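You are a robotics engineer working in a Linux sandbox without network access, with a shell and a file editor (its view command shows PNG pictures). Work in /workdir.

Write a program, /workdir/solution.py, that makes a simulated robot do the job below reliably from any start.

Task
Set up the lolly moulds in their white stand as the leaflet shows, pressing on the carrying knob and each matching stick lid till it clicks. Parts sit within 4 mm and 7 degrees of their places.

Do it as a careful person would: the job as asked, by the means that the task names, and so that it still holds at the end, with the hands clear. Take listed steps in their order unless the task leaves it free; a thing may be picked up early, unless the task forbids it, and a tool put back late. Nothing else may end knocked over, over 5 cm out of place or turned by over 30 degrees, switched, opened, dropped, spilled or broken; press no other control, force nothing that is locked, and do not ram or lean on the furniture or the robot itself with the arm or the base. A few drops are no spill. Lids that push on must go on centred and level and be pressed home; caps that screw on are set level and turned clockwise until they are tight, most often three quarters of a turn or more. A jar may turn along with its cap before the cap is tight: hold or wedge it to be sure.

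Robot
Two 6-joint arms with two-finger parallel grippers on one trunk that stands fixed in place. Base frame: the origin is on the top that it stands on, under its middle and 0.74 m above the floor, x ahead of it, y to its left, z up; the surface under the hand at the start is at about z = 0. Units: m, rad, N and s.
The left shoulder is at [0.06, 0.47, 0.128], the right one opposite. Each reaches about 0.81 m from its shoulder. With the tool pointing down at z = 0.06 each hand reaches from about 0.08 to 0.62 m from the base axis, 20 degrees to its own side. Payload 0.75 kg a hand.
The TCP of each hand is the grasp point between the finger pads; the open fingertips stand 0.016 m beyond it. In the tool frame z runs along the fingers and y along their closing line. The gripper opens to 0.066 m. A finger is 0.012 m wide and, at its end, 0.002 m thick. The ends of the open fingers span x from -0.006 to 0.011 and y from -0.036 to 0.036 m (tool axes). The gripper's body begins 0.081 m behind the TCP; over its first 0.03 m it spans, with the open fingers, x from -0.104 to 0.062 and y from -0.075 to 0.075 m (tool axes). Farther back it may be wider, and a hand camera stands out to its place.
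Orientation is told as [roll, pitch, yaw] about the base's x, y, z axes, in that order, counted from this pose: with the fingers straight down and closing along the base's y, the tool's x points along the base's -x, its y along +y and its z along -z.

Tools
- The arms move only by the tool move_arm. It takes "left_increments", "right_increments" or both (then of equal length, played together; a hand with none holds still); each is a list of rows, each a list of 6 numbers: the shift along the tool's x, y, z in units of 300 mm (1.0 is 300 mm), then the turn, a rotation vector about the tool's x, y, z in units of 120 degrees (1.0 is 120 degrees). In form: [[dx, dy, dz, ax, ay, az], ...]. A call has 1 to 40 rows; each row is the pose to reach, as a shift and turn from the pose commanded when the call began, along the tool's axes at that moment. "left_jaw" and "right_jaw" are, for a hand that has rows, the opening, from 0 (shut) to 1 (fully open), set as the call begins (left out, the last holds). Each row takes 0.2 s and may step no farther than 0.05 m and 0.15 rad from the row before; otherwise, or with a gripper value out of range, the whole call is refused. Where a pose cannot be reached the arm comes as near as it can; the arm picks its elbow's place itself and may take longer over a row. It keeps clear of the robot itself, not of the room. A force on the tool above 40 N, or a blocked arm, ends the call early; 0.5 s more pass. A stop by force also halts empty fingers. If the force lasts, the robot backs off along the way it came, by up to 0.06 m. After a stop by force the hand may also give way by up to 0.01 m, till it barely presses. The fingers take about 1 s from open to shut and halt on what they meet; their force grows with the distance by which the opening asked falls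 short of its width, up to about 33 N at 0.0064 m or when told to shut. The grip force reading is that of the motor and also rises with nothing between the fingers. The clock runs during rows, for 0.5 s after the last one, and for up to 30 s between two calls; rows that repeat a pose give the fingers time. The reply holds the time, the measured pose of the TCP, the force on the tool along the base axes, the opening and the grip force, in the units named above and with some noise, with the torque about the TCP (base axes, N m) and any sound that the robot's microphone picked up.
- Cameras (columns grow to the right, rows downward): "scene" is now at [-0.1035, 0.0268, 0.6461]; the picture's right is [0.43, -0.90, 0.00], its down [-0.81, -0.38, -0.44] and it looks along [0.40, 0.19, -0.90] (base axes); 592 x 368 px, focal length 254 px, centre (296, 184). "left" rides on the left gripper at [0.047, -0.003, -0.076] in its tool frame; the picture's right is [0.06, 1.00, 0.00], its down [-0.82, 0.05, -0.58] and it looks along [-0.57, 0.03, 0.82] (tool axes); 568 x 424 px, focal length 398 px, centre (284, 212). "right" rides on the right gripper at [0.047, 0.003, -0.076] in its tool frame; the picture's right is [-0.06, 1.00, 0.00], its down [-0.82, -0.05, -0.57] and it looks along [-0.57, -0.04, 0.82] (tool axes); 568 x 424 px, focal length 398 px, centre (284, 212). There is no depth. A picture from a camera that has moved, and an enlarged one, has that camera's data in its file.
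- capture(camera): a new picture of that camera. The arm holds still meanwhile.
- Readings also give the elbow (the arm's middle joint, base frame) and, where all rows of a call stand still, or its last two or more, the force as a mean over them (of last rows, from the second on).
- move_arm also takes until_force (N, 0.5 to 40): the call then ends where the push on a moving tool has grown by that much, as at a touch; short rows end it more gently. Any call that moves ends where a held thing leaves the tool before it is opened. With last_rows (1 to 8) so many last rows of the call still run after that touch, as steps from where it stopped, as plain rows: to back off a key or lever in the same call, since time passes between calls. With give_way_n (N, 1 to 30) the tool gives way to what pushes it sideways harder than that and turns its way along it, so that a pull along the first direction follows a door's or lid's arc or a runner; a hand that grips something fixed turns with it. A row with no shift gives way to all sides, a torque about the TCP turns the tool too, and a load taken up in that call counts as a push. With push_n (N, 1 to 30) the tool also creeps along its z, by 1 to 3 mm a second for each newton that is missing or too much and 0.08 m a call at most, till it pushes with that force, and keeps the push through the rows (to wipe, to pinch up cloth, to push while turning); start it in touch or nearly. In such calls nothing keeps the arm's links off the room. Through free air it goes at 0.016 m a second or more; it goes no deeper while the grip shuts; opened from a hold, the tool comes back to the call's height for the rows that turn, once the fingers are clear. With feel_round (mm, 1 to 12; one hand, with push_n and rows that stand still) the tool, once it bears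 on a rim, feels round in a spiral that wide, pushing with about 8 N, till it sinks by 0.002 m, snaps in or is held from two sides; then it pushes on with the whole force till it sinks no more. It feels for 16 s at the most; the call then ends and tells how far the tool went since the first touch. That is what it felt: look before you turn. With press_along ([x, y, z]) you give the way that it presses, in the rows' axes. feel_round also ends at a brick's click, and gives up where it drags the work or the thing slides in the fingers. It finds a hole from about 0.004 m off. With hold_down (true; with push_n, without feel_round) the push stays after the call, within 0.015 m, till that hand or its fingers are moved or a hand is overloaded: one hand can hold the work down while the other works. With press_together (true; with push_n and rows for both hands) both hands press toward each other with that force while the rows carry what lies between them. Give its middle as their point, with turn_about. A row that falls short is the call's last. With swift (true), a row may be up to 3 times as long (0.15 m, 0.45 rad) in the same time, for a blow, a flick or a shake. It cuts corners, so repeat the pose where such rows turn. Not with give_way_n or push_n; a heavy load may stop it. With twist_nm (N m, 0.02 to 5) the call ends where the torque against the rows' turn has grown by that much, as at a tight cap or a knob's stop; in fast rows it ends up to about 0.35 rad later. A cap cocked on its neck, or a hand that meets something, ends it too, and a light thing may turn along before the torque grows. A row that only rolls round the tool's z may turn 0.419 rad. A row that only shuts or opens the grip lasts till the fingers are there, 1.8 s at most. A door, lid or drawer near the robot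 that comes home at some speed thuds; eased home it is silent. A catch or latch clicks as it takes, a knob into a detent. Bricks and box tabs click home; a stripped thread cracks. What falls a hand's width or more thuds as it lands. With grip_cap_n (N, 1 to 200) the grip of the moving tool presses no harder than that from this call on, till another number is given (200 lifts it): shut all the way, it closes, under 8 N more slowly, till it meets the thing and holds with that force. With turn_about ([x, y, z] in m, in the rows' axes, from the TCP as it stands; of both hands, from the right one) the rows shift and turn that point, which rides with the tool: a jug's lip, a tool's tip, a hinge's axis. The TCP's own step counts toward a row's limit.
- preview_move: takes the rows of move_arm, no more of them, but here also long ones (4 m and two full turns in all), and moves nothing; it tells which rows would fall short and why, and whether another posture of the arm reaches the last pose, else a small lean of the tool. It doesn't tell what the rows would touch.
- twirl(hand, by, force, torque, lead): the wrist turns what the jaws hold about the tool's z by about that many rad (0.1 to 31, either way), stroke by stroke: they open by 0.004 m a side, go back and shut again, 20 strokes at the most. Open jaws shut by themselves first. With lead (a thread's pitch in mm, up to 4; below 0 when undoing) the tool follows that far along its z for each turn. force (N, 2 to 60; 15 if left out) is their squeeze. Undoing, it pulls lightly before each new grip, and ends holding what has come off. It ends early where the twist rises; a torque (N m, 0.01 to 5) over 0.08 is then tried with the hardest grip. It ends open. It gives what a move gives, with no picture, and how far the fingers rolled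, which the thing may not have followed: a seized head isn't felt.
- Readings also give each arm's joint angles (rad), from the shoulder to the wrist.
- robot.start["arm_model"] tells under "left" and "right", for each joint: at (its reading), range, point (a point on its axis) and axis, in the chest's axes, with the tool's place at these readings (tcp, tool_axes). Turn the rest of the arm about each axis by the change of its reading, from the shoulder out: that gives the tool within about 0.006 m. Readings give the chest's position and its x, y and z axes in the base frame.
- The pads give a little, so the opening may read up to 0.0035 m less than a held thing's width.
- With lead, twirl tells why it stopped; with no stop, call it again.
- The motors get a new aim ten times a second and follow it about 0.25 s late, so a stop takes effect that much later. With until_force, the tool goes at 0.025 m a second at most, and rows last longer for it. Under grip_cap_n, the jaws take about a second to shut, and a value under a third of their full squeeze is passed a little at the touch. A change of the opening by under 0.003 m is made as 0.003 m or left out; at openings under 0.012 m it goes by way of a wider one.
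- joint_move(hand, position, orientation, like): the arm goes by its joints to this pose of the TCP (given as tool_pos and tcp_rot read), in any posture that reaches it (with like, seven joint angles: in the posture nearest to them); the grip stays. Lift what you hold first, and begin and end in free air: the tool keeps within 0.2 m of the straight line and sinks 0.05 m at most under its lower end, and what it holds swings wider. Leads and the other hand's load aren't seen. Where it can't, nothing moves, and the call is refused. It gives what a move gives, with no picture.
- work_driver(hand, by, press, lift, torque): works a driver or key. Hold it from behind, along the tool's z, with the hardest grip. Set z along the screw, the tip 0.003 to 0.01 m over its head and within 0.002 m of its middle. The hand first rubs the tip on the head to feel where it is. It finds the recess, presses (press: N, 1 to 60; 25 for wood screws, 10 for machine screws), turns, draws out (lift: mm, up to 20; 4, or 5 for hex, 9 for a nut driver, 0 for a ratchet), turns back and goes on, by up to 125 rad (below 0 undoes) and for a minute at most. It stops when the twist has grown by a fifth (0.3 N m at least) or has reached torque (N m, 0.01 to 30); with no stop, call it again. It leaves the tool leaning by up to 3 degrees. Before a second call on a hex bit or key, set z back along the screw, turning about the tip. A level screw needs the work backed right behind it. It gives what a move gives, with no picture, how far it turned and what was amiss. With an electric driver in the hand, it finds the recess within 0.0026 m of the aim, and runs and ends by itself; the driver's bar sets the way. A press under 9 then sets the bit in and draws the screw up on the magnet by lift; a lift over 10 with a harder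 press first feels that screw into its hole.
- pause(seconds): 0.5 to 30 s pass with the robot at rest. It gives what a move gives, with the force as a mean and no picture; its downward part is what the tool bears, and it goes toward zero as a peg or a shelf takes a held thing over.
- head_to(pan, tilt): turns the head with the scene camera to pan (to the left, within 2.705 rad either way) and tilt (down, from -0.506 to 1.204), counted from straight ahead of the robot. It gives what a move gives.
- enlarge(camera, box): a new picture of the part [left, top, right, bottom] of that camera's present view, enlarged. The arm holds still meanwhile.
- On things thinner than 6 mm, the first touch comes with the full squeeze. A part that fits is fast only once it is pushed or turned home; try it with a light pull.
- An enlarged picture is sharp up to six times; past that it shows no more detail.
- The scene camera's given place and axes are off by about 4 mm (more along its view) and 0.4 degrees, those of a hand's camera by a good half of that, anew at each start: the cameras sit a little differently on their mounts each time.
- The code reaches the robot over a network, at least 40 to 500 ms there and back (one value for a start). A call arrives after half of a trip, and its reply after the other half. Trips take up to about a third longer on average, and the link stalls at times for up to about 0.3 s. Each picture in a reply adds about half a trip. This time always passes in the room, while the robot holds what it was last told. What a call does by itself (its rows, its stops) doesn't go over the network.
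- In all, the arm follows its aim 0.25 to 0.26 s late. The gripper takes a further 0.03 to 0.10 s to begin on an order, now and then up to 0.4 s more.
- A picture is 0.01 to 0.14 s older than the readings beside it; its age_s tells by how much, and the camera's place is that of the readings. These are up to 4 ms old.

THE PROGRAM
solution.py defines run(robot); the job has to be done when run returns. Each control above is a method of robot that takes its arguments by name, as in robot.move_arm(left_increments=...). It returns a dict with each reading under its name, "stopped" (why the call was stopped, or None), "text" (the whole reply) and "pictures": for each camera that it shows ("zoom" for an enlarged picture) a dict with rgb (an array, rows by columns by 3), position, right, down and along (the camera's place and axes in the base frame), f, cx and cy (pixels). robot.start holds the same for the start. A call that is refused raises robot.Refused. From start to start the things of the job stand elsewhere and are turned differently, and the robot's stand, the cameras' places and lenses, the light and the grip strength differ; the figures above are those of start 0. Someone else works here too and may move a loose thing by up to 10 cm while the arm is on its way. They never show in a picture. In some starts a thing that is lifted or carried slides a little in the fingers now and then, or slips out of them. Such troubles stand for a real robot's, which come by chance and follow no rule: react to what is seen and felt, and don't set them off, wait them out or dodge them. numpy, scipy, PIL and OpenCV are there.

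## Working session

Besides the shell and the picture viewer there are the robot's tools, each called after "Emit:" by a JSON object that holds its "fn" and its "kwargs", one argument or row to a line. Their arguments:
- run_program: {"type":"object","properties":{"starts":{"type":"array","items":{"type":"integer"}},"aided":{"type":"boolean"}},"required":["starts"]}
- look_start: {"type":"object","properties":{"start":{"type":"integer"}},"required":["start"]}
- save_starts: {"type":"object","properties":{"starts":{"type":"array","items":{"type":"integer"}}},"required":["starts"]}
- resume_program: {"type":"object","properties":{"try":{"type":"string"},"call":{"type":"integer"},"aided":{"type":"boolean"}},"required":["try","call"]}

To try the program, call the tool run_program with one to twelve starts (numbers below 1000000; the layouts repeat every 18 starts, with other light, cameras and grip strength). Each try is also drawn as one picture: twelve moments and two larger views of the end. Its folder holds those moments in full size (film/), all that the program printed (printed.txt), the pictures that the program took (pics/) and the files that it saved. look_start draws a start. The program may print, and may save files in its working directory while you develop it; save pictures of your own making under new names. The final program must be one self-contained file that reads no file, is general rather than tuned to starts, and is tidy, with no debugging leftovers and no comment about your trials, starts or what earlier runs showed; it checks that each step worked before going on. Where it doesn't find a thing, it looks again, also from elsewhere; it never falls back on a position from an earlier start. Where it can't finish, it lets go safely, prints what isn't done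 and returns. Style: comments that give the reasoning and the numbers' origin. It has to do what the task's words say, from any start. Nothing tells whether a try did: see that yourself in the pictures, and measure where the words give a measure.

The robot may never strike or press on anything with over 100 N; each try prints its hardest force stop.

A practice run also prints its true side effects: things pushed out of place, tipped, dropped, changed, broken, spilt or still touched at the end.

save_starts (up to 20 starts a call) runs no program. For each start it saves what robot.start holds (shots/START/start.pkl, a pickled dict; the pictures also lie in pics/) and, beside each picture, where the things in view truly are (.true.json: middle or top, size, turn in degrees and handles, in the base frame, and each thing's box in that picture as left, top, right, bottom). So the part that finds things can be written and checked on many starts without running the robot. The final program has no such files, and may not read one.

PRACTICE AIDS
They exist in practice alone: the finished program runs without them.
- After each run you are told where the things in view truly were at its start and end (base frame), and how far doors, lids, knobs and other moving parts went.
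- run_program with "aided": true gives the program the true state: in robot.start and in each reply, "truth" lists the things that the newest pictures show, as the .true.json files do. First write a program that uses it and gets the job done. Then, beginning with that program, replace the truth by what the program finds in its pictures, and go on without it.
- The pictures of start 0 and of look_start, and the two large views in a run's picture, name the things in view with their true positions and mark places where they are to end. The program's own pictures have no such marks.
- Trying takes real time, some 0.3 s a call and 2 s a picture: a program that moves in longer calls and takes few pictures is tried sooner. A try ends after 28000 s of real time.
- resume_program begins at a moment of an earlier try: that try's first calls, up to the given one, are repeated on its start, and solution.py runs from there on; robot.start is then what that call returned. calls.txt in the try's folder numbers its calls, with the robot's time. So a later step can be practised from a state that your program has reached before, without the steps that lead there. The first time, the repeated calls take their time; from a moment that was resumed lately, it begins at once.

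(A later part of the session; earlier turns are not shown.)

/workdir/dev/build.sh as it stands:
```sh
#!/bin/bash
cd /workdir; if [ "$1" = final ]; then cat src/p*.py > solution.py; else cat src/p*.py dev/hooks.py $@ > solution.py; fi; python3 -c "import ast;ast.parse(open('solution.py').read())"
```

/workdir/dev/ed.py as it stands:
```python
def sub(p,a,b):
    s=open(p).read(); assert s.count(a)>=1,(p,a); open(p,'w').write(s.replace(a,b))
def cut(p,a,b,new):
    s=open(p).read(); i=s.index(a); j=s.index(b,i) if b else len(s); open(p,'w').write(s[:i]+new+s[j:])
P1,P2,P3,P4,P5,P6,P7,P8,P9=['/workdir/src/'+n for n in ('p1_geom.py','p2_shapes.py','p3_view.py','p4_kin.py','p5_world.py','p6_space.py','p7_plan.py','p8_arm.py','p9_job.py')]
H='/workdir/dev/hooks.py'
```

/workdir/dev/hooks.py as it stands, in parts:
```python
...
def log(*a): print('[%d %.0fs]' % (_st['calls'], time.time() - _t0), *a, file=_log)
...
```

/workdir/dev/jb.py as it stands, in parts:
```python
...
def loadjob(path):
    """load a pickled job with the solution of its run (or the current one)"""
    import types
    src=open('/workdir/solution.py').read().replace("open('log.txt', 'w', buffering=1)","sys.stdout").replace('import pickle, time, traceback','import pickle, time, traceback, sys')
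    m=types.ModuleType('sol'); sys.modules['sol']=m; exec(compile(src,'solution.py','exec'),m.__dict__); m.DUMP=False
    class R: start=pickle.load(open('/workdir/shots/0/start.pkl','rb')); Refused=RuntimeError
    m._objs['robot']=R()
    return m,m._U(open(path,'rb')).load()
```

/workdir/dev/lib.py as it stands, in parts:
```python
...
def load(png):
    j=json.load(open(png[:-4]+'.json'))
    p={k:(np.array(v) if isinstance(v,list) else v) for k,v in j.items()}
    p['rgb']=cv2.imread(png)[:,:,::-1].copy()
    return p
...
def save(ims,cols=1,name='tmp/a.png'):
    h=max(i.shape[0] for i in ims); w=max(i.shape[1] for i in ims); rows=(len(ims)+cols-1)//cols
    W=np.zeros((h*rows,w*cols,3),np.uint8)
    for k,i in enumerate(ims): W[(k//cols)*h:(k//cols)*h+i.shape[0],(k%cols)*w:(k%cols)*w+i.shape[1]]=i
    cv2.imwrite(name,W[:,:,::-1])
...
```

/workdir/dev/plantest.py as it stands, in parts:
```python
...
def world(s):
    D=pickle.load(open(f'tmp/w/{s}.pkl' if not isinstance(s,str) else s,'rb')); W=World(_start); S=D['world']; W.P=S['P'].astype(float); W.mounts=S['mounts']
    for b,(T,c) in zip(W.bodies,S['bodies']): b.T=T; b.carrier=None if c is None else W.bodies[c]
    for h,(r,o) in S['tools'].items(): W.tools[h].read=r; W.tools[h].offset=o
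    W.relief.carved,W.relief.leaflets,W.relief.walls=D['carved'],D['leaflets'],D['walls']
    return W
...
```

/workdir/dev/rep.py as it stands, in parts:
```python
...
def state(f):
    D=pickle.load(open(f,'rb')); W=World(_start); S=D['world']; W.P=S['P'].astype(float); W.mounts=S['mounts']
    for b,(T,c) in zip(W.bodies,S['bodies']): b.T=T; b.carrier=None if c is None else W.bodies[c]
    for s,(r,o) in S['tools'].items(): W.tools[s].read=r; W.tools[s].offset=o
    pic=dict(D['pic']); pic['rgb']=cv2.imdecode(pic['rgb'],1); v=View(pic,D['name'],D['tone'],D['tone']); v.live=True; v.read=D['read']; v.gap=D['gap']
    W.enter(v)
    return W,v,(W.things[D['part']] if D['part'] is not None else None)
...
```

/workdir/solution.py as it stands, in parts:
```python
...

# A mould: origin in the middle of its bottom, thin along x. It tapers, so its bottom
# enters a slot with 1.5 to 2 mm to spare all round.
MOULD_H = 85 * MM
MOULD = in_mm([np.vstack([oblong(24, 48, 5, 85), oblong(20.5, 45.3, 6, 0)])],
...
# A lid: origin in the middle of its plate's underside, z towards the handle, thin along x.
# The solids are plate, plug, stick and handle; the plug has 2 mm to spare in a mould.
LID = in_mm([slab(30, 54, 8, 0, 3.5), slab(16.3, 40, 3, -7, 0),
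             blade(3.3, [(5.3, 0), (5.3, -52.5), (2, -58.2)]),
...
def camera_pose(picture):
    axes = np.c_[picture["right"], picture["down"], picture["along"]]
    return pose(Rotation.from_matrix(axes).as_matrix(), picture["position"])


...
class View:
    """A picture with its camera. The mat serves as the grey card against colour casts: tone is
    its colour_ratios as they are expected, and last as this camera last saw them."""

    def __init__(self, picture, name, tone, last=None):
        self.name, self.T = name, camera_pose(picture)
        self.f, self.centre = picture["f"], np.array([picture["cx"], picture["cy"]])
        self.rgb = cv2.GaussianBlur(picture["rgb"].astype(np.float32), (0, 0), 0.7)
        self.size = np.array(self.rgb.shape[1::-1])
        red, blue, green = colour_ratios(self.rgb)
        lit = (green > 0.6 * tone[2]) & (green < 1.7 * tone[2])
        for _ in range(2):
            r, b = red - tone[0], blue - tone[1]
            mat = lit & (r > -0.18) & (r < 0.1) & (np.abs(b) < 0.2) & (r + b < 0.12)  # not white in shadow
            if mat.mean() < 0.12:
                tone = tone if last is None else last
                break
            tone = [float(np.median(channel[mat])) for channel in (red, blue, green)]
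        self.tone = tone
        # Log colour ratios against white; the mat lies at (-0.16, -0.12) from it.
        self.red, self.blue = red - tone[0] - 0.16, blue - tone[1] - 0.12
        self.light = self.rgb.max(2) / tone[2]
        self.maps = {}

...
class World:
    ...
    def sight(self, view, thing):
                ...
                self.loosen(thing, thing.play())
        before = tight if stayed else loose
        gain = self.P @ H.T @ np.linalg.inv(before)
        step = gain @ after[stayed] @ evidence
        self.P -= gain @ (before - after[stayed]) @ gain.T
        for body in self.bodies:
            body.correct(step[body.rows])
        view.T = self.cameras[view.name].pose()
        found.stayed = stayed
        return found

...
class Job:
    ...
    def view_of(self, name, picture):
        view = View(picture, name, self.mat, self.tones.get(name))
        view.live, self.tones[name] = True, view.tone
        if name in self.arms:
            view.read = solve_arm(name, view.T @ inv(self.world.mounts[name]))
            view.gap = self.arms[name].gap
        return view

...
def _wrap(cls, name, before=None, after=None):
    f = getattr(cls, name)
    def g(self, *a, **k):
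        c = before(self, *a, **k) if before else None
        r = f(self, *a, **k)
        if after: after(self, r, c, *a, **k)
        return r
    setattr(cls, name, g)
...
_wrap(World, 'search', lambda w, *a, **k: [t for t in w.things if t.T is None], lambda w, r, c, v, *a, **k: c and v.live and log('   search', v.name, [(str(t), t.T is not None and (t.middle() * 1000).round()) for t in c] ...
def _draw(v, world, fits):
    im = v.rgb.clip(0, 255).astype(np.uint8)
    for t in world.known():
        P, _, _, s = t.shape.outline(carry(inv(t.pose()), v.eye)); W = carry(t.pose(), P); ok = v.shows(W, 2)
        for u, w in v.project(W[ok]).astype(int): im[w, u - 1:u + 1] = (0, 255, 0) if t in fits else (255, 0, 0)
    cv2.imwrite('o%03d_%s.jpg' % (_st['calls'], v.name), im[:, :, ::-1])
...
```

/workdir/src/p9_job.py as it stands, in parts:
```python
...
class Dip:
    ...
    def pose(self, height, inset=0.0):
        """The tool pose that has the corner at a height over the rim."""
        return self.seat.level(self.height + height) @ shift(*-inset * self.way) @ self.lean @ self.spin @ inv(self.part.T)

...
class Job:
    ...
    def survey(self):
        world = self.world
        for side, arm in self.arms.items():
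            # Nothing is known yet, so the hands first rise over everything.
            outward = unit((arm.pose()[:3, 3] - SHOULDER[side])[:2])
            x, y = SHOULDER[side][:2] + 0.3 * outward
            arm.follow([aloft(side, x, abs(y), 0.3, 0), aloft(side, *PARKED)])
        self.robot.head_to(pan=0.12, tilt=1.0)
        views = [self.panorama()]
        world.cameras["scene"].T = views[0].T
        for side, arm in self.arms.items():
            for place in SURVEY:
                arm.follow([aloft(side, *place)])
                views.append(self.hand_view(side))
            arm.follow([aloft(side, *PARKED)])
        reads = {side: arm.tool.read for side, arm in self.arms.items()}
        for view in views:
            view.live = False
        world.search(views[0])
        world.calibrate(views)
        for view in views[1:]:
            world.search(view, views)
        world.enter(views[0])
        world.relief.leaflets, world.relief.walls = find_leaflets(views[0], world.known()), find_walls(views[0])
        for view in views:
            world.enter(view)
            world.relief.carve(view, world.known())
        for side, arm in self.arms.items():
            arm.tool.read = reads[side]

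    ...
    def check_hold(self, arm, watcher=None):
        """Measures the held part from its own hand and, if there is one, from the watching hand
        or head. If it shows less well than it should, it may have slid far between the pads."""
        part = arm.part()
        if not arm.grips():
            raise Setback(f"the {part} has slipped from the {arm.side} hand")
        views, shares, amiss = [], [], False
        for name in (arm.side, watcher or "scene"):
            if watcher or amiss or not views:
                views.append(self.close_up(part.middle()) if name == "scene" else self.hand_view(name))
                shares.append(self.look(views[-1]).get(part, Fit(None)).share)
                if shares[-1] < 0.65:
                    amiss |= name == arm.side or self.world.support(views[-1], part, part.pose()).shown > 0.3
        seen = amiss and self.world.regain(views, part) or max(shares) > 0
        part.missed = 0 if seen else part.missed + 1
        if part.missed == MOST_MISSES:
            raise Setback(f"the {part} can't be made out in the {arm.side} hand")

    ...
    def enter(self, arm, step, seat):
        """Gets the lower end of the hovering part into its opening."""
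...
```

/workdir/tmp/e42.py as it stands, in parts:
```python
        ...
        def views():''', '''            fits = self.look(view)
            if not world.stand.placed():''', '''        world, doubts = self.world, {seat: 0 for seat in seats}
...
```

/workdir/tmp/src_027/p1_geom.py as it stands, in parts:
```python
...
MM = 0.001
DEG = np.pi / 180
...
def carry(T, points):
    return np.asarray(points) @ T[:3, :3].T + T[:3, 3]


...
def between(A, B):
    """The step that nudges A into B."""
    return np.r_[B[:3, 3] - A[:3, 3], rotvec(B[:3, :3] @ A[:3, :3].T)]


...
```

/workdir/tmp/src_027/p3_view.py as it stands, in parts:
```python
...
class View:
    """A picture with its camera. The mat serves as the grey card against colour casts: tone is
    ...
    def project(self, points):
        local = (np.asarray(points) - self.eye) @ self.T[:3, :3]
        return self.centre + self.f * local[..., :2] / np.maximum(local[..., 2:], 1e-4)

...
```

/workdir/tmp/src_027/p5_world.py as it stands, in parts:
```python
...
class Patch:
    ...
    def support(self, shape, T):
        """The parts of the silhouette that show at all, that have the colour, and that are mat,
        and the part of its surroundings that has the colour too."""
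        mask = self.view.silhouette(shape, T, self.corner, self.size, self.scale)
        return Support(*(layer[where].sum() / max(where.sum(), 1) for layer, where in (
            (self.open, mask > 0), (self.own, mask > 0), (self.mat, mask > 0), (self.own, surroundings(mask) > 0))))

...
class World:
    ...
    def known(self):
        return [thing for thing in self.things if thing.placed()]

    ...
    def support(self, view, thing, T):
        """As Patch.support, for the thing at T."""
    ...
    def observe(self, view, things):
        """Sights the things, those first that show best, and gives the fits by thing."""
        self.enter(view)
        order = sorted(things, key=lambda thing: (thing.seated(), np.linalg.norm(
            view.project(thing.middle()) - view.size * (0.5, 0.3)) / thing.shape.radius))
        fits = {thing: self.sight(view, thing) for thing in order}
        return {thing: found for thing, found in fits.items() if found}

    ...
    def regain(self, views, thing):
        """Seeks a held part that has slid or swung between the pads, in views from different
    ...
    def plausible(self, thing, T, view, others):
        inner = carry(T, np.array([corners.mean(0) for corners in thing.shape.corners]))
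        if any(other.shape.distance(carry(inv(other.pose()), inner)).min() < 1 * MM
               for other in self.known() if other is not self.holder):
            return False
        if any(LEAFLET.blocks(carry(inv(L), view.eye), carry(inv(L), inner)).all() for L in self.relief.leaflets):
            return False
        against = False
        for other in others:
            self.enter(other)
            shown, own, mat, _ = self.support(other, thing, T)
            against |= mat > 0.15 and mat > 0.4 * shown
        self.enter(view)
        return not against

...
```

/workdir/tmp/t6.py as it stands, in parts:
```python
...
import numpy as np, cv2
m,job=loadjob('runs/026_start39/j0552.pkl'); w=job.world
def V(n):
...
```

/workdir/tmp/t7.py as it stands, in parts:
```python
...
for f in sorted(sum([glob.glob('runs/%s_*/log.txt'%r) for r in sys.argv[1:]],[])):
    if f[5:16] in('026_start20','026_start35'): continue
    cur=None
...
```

```bash
cd /workdir; export OMP_NUM_THREADS=1; cat dev/lib.py; cat > tmp/t8.py <<'E'
import sys,re,glob,os; sys.path[:0]=['dev']
from rep import *
def views_for(run,n):
    fs=[f'runs/{run}/s{k:03d}.pkl' for k in (n-1,n)]
    W,v2,part=state(fs[1])
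    vs=[v2]
    if os.path.exists(fs[0]):
        W1,v1,_=state(fs[0]); vs=[v1,v2]
    W.enter(v2); W.observe(v2,W.known())
    return W,vs,part
cases=[]
for f in sorted(glob.glob('runs/02[67]_*/log.txt')):
    run=f.split('/')[1]
    for l in open(f):
        m=re.match(r'\[(\d+) \d+s\] +regain (\w+ \w+) True (.*)',l)
        if m and not (run=='026_start20' and int(m[1])>600): cases.append((run,int(m[1]),m[2],m[3]))
cases.append(('026_start39',552,'lid','big'))
for run,n,name,d in cases:
    try: W,vs,part=views_for(run,n)
    except Exception as e: print(run,n,e); continue
    out=[]
    for v in vs:
        W.enter(v); s=W.support(v,part,part.pose()); out.append(f'{v.name} shown {s.shown:.2f} own {s.own:.2f}')
    T0=part.T.copy(); r=W.regain(vs,part); b=between(T0,part.T)
    print(run,n,name,'|',' ; '.join(out),'|',r,np.round(np.linalg.norm(b[:3])*1000),np.round(np.linalg.norm(b[3:])/DEG),'| was',re.sub(' +',' ',d))
E
python3 tmp/t8.py
```

```text
import sys,glob,os,json,pickle
_here=os.path.dirname(os.path.abspath(__file__))
for _f in sorted(glob.glob(_here+'/../src/p*.py')): exec(compile(open(_f).read(),_f,'exec'))
def load(png):
    j=json.load(open(png[:-4]+'.json'))
    p={k:(np.array(v) if isinstance(v,list) else v) for k,v in j.items()}
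    p['rgb']=cv2.imread(png)[:,:,::-1].copy()
    return p
def truth_pose(t,mid):
    T=turn(Z,t['yaw']*DEG)@turn(Y,t['tilt']*DEG)
    T[:3,3]=np.array(t['centre'])-T[:3,:3]@mid
    return T
def canvas(v,k=1):
    im=v.rgb.clip(0,255).astype(np.uint8)
    return cv2.resize(im,None,fx=k,fy=k,interpolation=cv2.INTER_CUBIC) if k!=1 else im.copy()
def draw(v,shape,T,im,col=(255,0,0)):
    k=im.shape[1]/v.size[0]
    P,_,_,s=shape.outline(carry(inv(T),v.eye))
    W=carry(T,P); ok=v.depth(W)>0.01
    for (u,w),q in zip(v.project(W[ok])*k,s[ok]):
        if 1<=u<im.shape[1] and 0<=w<im.shape[0]: im[int(w),int(u)]=col if q else (0,0,255); im[int(w),int(u)-1]=col if q else (0,0,255)
    return im
def save(ims,cols=1,name='tmp/a.png'):
    h=max(i.shape[0] for i in ims); w=max(i.shape[1] for i in ims); rows=(len(ims)+cols-1)//cols
    W=np.zeros((h*rows,w*cols,3),np.uint8)
    for k,i in enumerate(ims): W[(k//cols)*h:(k//cols)*h+i.shape[0],(k%cols)*w:(k%cols)*w+i.shape[1]]=i
    cv2.imwrite(name,W[:,:,::-1])
np.set_printoptions(precision=2,suppress=True,linewidth=170)
026_start20 191 pink mould | left shown 0.88 own 0.88 ; scene shown 0.71 own 0.70 | True 48.0 38.0 | was [-31.8 4. -36.3] [ -4.9 -38. 0.4]
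026_start20 282 yellow mould | left shown 0.78 own 0.73 ; scene shown 0.43 own 0.39 | False 0.0 0.0 | was [ 1.5 -0.8 -1. ] [0.6 0.7 0.2]
026_start20 300 yellow mould | left shown 0.91 own 0.87 ; scene shown 0.16 own 0.15 | True 10.0 6.0 | was [ 2.1 -0.5 -9.5] [-1.8 2.9 5.4]
026_start20 347 yellow mould | left shown 0.91 own 0.74 ; right shown 0.18 own 0.00 | True 11.0 13.0 | was [-10.9 -0.5 2.8] [ 1.4 -13.1 -3. ]
026_start20 352 yellow mould | left shown 0.90 own 0.74 ; scene shown 0.52 own 0.40 | True 24.0 1.0 | was [ -5.8 0.2 -23.1] [ 0.1 -0.6 -0.6]
026_start20 499 yellow mould | left shown 0.84 own 0.82 ; scene shown 0.64 own 0.62 | False 0.0 0.0 | was [-14.5 5.2 -4.4] [ -4.2 -16. -0. ]
026_start20 502 yellow mould | left shown 0.81 own 0.78 ; scene shown 0.43 own 0.40 | True 33.0 35.0 | was [-21.2 1.2 -25.7] [ -0.1 -35.1 -2.2]
026_start20 584 yellow mould | left shown 0.68 own 0.61 ; scene shown 0.50 own 0.48 | True 22.0 21.0 | was [-13.8 -2.8 -14.7] [ 1.6 -19.7 0.9]
026_start25 384 pink mould | left shown 0.83 own 0.67 ; scene shown 0.78 own 0.73 | False 0.0 0.0 | was [-2.2 2. -1.4] [-1.1 -1.5 0.6]
026_start25 407 pink mould | left shown 0.85 own 0.83 ; scene shown 0.54 own 0.52 | True 39.0 41.0 | was [ 25.7 3. -29.6] [-1.9 41.2 2.5]
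026_start25 439 pink mould | left shown 0.77 own 0.64 ; scene shown 0.72 own 0.67 | True 1.0 1.0 | was [-0.4 -1. -0.3] [ 1. 0.5 -0.4]
026_start25 442 pink mould | left shown 0.76 own 0.57 ; scene shown 0.75 own 0.72 | True 1.0 2.0 | was [ 0.5 0.2 -0.2] [-1.9 0.3 0. ]
026_start25 467 pink mould | left shown 0.87 own 0.73 ; scene shown 0.77 own 0.72 | False 0.0 0.0 | was [-0.1 -0.3 0.1] [ 1.6 0.1 -0.3]
026_start30 205 yellow mould | left shown 0.90 own 0.88 ; scene shown 0.23 own 0.22 | True 45.0 36.0 | was [-39.9 0.1 -21.5] [ -0.4 -36.3 0.9]
026_start30 212 yellow mould | left shown 0.99 own 0.92 ; scene shown 0.12 own 0.09 | True 21.0 20.0 | was [ -7.5 -1.9 -19.4] [ 1.3 -19.5 0.9]
026_start30 361 teal mould | left shown 0.81 own 0.75 ; scene shown 0.61 own 0.59 | True 45.0 39.0 | was [ 29.9 2.1 -29.9] [-1.8 36.2 -0.2]
026_start30 415 teal mould | left shown 0.59 own 0.56 ; scene shown 0.89 own 0.86 | True 7.0 7.0 | was [-5.1 0.4 5.2] [-0.1 -7.3 0.6]
026_start30 443 teal mould | left shown 0.78 own 0.77 ; scene shown 0.88 own 0.77 | True 18.0 18.0 | was [-17.9 -1.2 1.2] [ 0.8 -17.8 -0.3]
026_start30 647 pink lid | right shown 0.49 own 0.45 ; left shown 0.94 own 0.82 | False 0.0 0.0 | was [ 0. 0.1 -0.1] [ 0.2 1.2 -0.1]
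026_start37 210 yellow mould | right shown 0.00 own 0.00 ; scene shown 0.03 own 0.03 | False 0.0 0.0 | was [ 18. 1.1 -16.9] [-0.4 7.5 -0.1]
027_start20 622 teal lid | left shown 0.32 own 0.26 ; right shown 0.86 own 0.77 | False 0.0 0.0 | was [-3.8 0.2 -0.2] [-1. 11.2 0. ]
027_start20 930 yellow lid | left shown 0.66 own 0.63 ; scene shown 0.44 own 0.43 | True 2.0 3.0 | was [ 0.6 -0.7 -1.4] [ 0.9 -0.9 3.1]
027_start20 1003 pink lid | left shown 0.86 own 0.84 ; scene shown 0.68 own 0.67 | True 0.0 1.0 | was [ 0.1 -0.1 0. ] [-0.3 0.3 -0. ]
027_start37 708 yellow lid | left shown 0.13 own 0.09 ; scene shown 0.11 own 0.11 | True 1.0 8.0 | was [-0.3 -0.3 1.1] [ 0.2 -8.3 0. ]
027_start38 59 white knob | right shown 1.00 own 0.99 ; scene shown 0.28 own 0.27 | True 50.0 33.0 | was [43.4 15.1 20. ] [-8.1 31. -4.9]
027_start39 50 white knob | left shown 0.85 own 0.83 ; right shown 0.37 own 0.36 | True 1.0 2.0 | was [-0. -0.1 0.7] [-0.4 0.4 -1.6]
027_start40 564 teal lid | left shown 0.57 own 0.52 ; right shown 0.79 own 0.52 | True 2.0 11.0 | was [ 1.1 0.2 -1.9] [-10.7 0.9 2.7]
027_start40 793 yellow lid | left shown 0.85 own 0.81 ; scene shown 0.67 own 0.66 | True 1.0 1.0 | was [-0. 0.1 -0.5] [-0. -0.9 -0.1]
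027_start41 166 yellow mould | left shown 0.00 own 0.00 ; scene shown 0.42 own 0.41 | True 1.0 3.0 | was [-0.9 -0.6 0.8] [ 1.6 -1.8 -1.1]
027_start42 156 teal mould | right shown 0.87 own 0.86 ; scene shown 0.62 own 0.60 | True 1.0 0.0 | was [-0. -0. 0.6] [-0. 0.1 0.3]
026_start39 552 lid | left shown 0.44 own 0.19 ; scene shown 0.47 own 0.00 | True 63.0 88.0 | was big
```

```bash
cd /workdir; export OMP_NUM_THREADS=1; python3 - <<'E'
import sys; sys.path[:0]=['dev']
from ed import *
sub(P9,'''                if shares[-1] < 0.65:
                    amiss |= name == arm.side or self.world.support(views[-1], part, part.pose()).shown > 0.3
''','''                if shares[-1] < 0.65:
                    shown, own, _, _ = self.world.support(views[-1], part, part.pose())
                    faded = part.colour == "white" and own > 0.9 * shown  # no edges against the stand or a leaflet
                    amiss |= not faded and (name == arm.side or shown > 0.3)
''')
E
ls runs | awk -F_start '{print $2%18, $0}' | sort -n -s -k1,1 | awk '{a[$1]=$2} END{for(i=0;i<18;i++) print i,a[i]}'; ls runs/027_start38/pics | head -12; ls shots | tr '\n' ' '; cat shots/100/pics/*scene*.true.json | head -60
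```

```text
0 026_start36
1 027_start37
2 027_start38
3 027_start39
4 027_start40
5 027_start41
6 027_start42
7 026_start25
8 023_start26
9 026_start27
10 023_start28
11 023_start29
12 026_start30
13 026_start31
14 023_start32
15 026_start33
16 026_start34
17 027_start35
000_left.json
000_left.png
000_right.json
000_right.png
000_scene.json
000_scene.png
005_zoom.json
005_zoom.png
006_zoom.json
006_zoom.png
007_zoom.json
007_zoom.png
0 1 10 100 101 102 103 104 105 106 107 108 109 11 110 111 112 113 114 115 116 117 118 119 12 120 121 122 123 124 125 126 127 128 129 13 130 131 132 133 134 135 136 137 138 139 14 140 141 142 143 144 145 146 147 148 149 15 150 151 152 153 154 155 156 157 158 16 17 2 21 3 31 4 5 6 7 8 9 {"time_s": 0.0, "things": [{"name": "lolly stand", "centre": [0.36, 0.091, 0.032], "size": [0.168, 0.156, 0.063], "yaw": 153.0, "tilt": 0, "foot_top_z": [0.0, 0.063], "box": [187, 146, 257, 208]}, {"name": "pink lolly mould", "centre": [0.202, 0.202, 0.043], "size": [0.024, 0.048, 0.085], "yaw": 70.0, "tilt": 0, "foot_top_z": [0.0, 0.085], "box": [172, 215, 197, 244]}, {"name": "yellow lolly mould", "centre": [0.198, 0.104, 0.043], "size": [0.024, 0.048, 0.085], "yaw": -47.0, "tilt": 0, "foot_top_z": [0.0, 0.085], "box": [211, 209, 235, 235]}, {"name": "teal lolly mould", "centre": [0.261, 0.288, 0.043], "size": [0.024, 0.048, 0.085], "yaw": -36.0, "tilt": 0, "foot_top_z": [0.0, 0.085], "box": [135, 204, 168, 229]}, {"name": "teal lolly mould", "centre": [0.557, 0.262, 0.043], "size": [0.024, 0.048, 0.085], "yaw": -75.0, "tilt": 0, "foot_top_z": [0.0, 0.085], "box": [155, 121, 175, 149]}, {"name": "yellow lolly mould", "centre": [0.329, 0.286, 0.043], "size": [0.024, 0.048, 0.085], "yaw": -65.0, "tilt": 0, "foot_top_z": [0.0, 0.085], "box": [140, 181, 167, 209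]}, {"name": "pink lolly mould", "centre": [0.4, 0.275, 0.043], "size": [0.024, 0.048, 0.085], "yaw": -34.0, "tilt": 0, "foot_top_z": [0.0, 0.085], "box": [144, 161, 173, 186]}, {"name": "pink stick lid", "centre": [0.178, -0.246, 0.017], "size": [0.03, 0.054, 0.104], "yaw": 159.0, "tilt": 102, "foot_top_z": [-0.009, 0.042], "box": [339, 189, 359, 224]}, {"name": "yellow stick lid", "centre": [0.411, -0.225, 0.017], "size": [0.03, 0.054, 0.104], "yaw": 176.0, "tilt": 102, "foot_top_z": [-0.009, 0.042], "box": [311, 133, 328, 161]}, {"name": "teal stick lid", "centre": [0.137, -0.157, 0.017], "size": [0.03, 0.054, 0.104], "yaw": -115.0, "tilt": 102, "foot_top_z": [-0.009, 0.042], "box": [306, 216, 343, 236]}, {"name": "teal stick lid", "centre": [0.456, -0.149, 0.017], "size": [0.03, 0.054, 0.104], "yaw": -52.0, "tilt": 102, "foot_top_z": [-0.009, 0.042], "box": [289, 132, 305, 146]}, {"name": "yellow stick lid", "centre": [0.116, -0.043, 0.017], "size": [0.03, 0.054, 0.104], "yaw": 106.0, "tilt": 102, "foot_top_z": [-0.009, 0.042], "box": [267, 231, 302, 256]}, {"name": "pink stick lid", "centre": [0.334, -0.11, 0.064], "size": [0.03, 0.054, 0.104], "yaw": 20.0, "tilt": 0, "foot_top_z": [0.012, 0.116], "box": [281, 150, 300, 168]}, {"name": "carrying knob", "centre": [0.296, -0.228, 0.014], "size": [0.028, 0.028, 0.103], "yaw": 48.0, "tilt": 90, "foot_top_z": [0.0, 0.028], "box": [314, 164, 347, 184]}, {"name": "drying holder", "centre": [0.314, -0.117, 0.035], "size": [0.072, 0.276, 0.07], "yaw": -70.0, "tilt": 0, "foot_top_z": [0.0, 0.07], "box": [261, 133, 333, 219]}, {"name": "lolly set leaflet", "centre": [0.632, -0.018, 0.133], "size": [0.42, 0.193, 0.265], "yaw": -91.0, "tilt": 0, "foot_top_z": [0.0, 0.265], "box": [158, 26, 309, 143]}]}
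```

```bash
cd /workdir; export OMP_NUM_THREADS=1; cat > tmp/t9.py <<'E'
import sys; sys.path[:0]=['dev']
from lib import *
runs="026_start36 027_start37 027_start38 027_start39 027_start40 027_start41 027_start42 026_start25 023_start26 026_start27 023_start28 023_start29 026_start30 026_start31 023_start32 026_start33 026_start34 027_start35".split()
ims=[]
for r in runs:
    fs=sorted(glob.glob(f'runs/{r}/pics/*_zoom.png'))[:4]
    t=[load(f) for f in fs]
    rgb=np.vstack([np.hstack([t[0]['rgb'],t[1]['rgb']]),np.hstack([t[2]['rgb'],t[3]['rgb']])])
    v=View({**t[0],'rgb':rgb},'scene',(0,0,100))
    S=pickle.load(open(f'runs/{r}/survey.pkl','rb'))
    print(r,len(S['leaflets']),[ (T[:2,3].round(2)) for T in S['leaflets']])
    for T in S['leaflets']:
        c=carry(T,np.array([(38.5,210,265),(38.5,-210,265),(-96.5,-210,0),(-96.5,210,0)])*MM)
        Hm=cv2.getPerspectiveTransform(np.float32([(0,0),(300,0),(300,212),(0,212)]),v.project(c).astype(np.float32))
        im=cv2.warpPerspective(rgb,Hm,(300,212),flags=cv2.WARP_INVERSE_MAP|cv2.INTER_CUBIC)
        cv2.putText(im,str(int(r.split('start')[1])%18),(2,206),0,0.6,(255,0,0),2); ims.append(im)
save(ims,5)
E
python3 tmp/t9.py
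```

```text
026_start36 2 [array([ 0.62, -0.5 ]), array([0.63, 0.22])]
027_start37 2 [array([ 0.57, -0.7 ]), array([0.58, 0.07])]
027_start38 2 [array([ 0.58, -0.51]), array([0.58, 0.22])]
027_start39 2 [array([ 0.57, -0.71]), array([0.58, 0.03])]
027_start40 2 [array([ 0.64, -0.55]), array([0.64, 0.17])]
027_start41 2 [array([ 0.63, -0.56]), array([0.63, 0.14])]
027_start42 2 [array([0.58, 0.02]), array([ 0.57, -0.71])]
026_start25 2 [array([ 0.62, -0.51]), array([0.63, 0.21])]
023_start26 2 [array([0.57, 0.06]), array([ 0.58, -0.65])]
026_start27 2 [array([ 0.58, -0.7 ]), array([0.6 , 0.04])]
023_start28 2 [array([ 0.64, -0.01]), array([ 0.64, -0.64])]
023_start29 2 [array([ 0.57, -0.7 ]), array([0.59, 0.02])]
026_start30 2 [array([0.59, 0.03]), array([ 0.58, -0.71])]
026_start31 2 [array([ 0.63, -0.65]), array([0.62, 0.05])]
023_start32 2 [array([ 0.64, -0.56]), array([0.63, 0.16])]
026_start33 2 [array([ 0.62, -0.56]), array([0.63, 0.18])]
026_start34 2 [array([ 0.63, -0.66]), array([0.64, 0.06])]
027_start35 2 [array([ 0.63, -0.6 ]), array([0.63, 0.14])]
```

View /workdir/tmp/a.png

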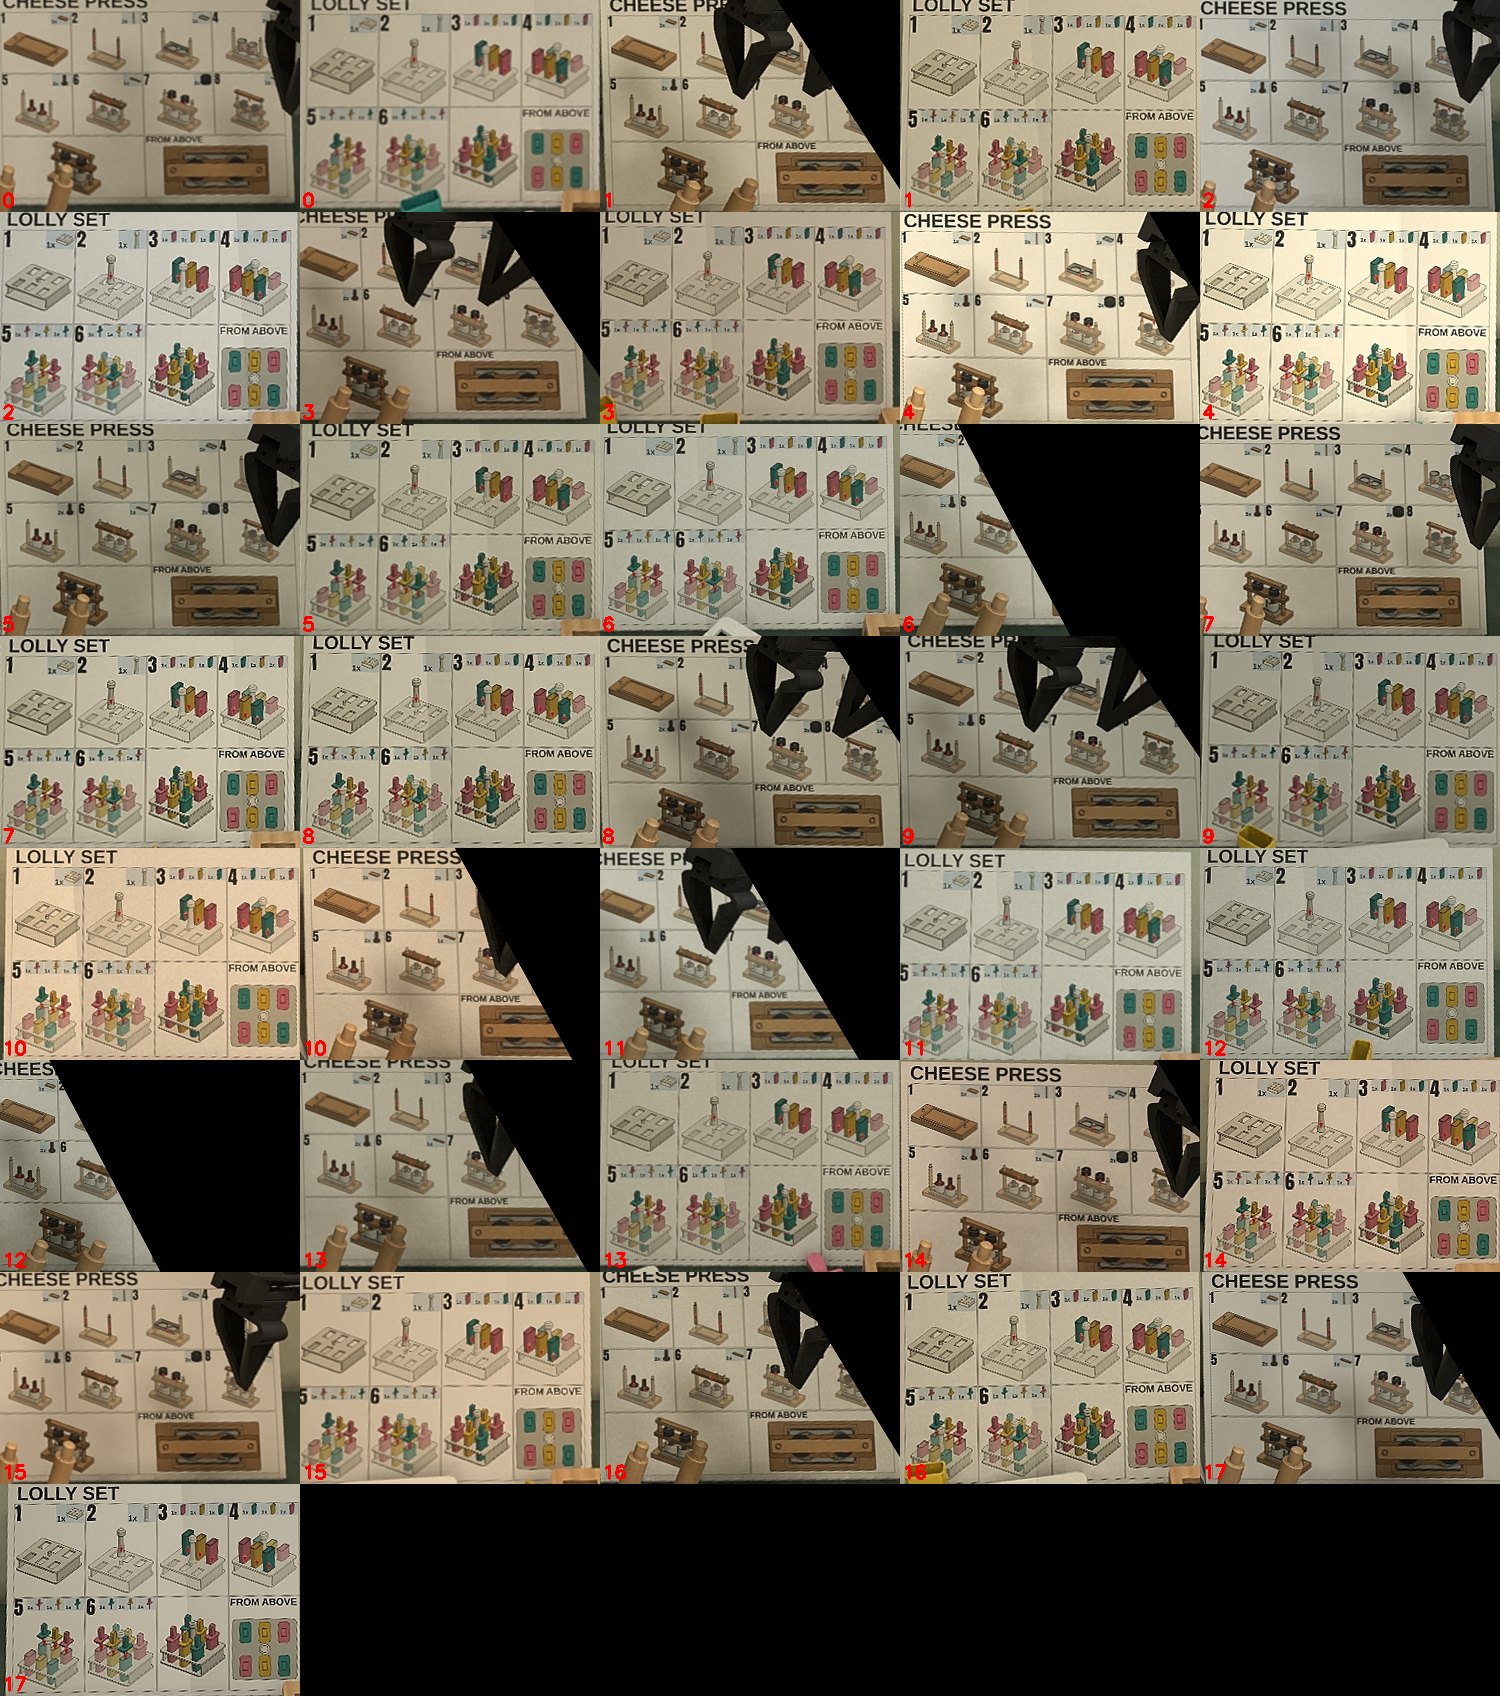

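```bash
cd /workdir; export OMP_NUM_THREADS=1; python3 - <<'E'
import sys; sys.path[:0]=['dev']
from ed import *
sub(P2,'''# A mould: origin in the middle of its bottom, thin along x. It tapers, so its bottom
# enters a slot with 1.5 to 2 mm to spare all round.
''','''# A mould: origin in the middle of its bottom, thin along x. Its top all but fills a slot.
''')
sub(P2,'''# The solids are plate, plug, stick and handle; the plug has 2 mm to spare in a mould.
''','''# The solids are plate, plug, stick and handle.
''')
sub(P5,'''        found.stayed = stayed
''','')
sub(P3,'''    its colour_ratios as they are expected, and last as this camera last saw them."""
''','''    its colour_ratios as they are expected, and last as this camera last saw them. A view is live
    while the arms stand as it shows them; read and gap are those of the arm that carries the camera."""
''')
sub(P3,'''        self.name, self.T = name, camera_pose(picture)
''','''        self.name, self.T = name, camera_pose(picture)
        self.live, self.read, self.gap = True, None, None
''')
sub(P9,'''        view.live, self.tones[name] = True, view.tone
''','''        self.tones[name] = view.tone
''')
sub(H,'''def _draw(''','''_wrap(World, 'loosen', lambda w, *a: _st.update(loosened=True))
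_wrap(World, 'sight', lambda w, *a: _st.update(loosened=False), lambda w, r, c, *a: r and setattr(r, 'stayed', not _st['loosened']))
def _draw(''')
E
dev/build.sh final; python3 - <<'E'
import ast,re,collections
s=open('/workdir/solution.py').read(); t=ast.parse(s)
names=collections.Counter(re.findall(r'[A-Za-z_]\w*',re.sub(r'#.*','',s)))
for n in ast.walk(t):
    if isinstance(n,(ast.FunctionDef,ast.ClassDef)) and names[n.name]<2 and not n.name.startswith('__'): print('unused def',n.name)
    if isinstance(n,ast.Name) and isinstance(n.ctx,ast.Store) and names[n.id]<2: print('unused name',n.id,n.lineno)
    if isinstance(n,ast.Attribute) and isinstance(n.ctx,ast.Store) and names[n.attr]<2: print('unused attr',n.attr,n.lineno)
    if isinstance(n,ast.FunctionDef):
        used={m.id for m in ast.walk(n) if isinstance(m,ast.Name) and isinstance(m.ctx,ast.Load)}
        for a in n.args.args:
            if a.arg not in used and a.arg!='self': print('unused arg',n.name,a.arg)
        for m in ast.walk(n):
            if isinstance(m,ast.Name) and isinstance(m.ctx,ast.Store) and m.id not in used and m.id!='_': print('unused local',n.name,m.id)
print(len(s.split('\n')),max(map(len,s.split('\n'))), sum(len(l)>120 for l in s.split('\n')))
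E
python3 -m pyflakes solution.py 2>&1 | head; dev/build.sh
```

```text
unused local plausible own
2489 132 7
python3.13: No module named pyflakes
```

```bash
cd /workdir; python3 - <<'E'
import sys; sys.path[:0]=['dev']
from ed import *
sub(P5,'''            shown, own, mat, _ = self.support(other, thing, T)
            against''','''            shown, _, mat, _ = self.support(other, thing, T)
            against''')
E
dev/build.sh; rm -rf tmp/src_028; cp -r src tmp/src_028; awk 'length>120 {print FILENAME": "FNR": "$0}' src/*.py; rm -rf runs/00* runs/01*; ls runs | head -3
```

```text
src/p6_space.py: 13:     counts = (floor[..., 0] < 0.68) & (floor[..., 1] < 0.65) & (covered(view, covers, scale=scale, size=grid.shape[1::-1]) == 0)
src/p7_plan.py: 265:         offer(spent, steps + [endings.get((last.side, last.grip)) or Step("lay", last.side, last.grip, LAYING_COST)], True)
src/p7_plan.py: 280:         free = [clearance(world, ring(radius, 0.02, 12) + spot, (part,), 0.015) > 0 for radius in np.arange(1, 6) * 0.025]
src/p7_plan.py: 365:     if any(clearance(world, points + move * k, load) < least for k in np.linspace(0, 1, 2 + int(np.linalg.norm(move) / 0.008))[1:]):
src/p9_job.py: 56:         return self.seat.level(self.height + height) @ shift(*-inset * self.way) @ self.lean @ self.spin @ inv(self.part.T)
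src/p9_job.py: 374:         dips[1:] = sorted((dip for dip in dips[1:] if dip.cost() < dips[0].cost() + 3), key=lambda dip: dip.way @ dips[0].way)
src/p9_job.py: 513:         distances = {thing: min(other.shape.distance(carry(inv(other.pose()), thing.kind.skin)).min() for other in wanted)
023_start19
023_start21
023_start26
```

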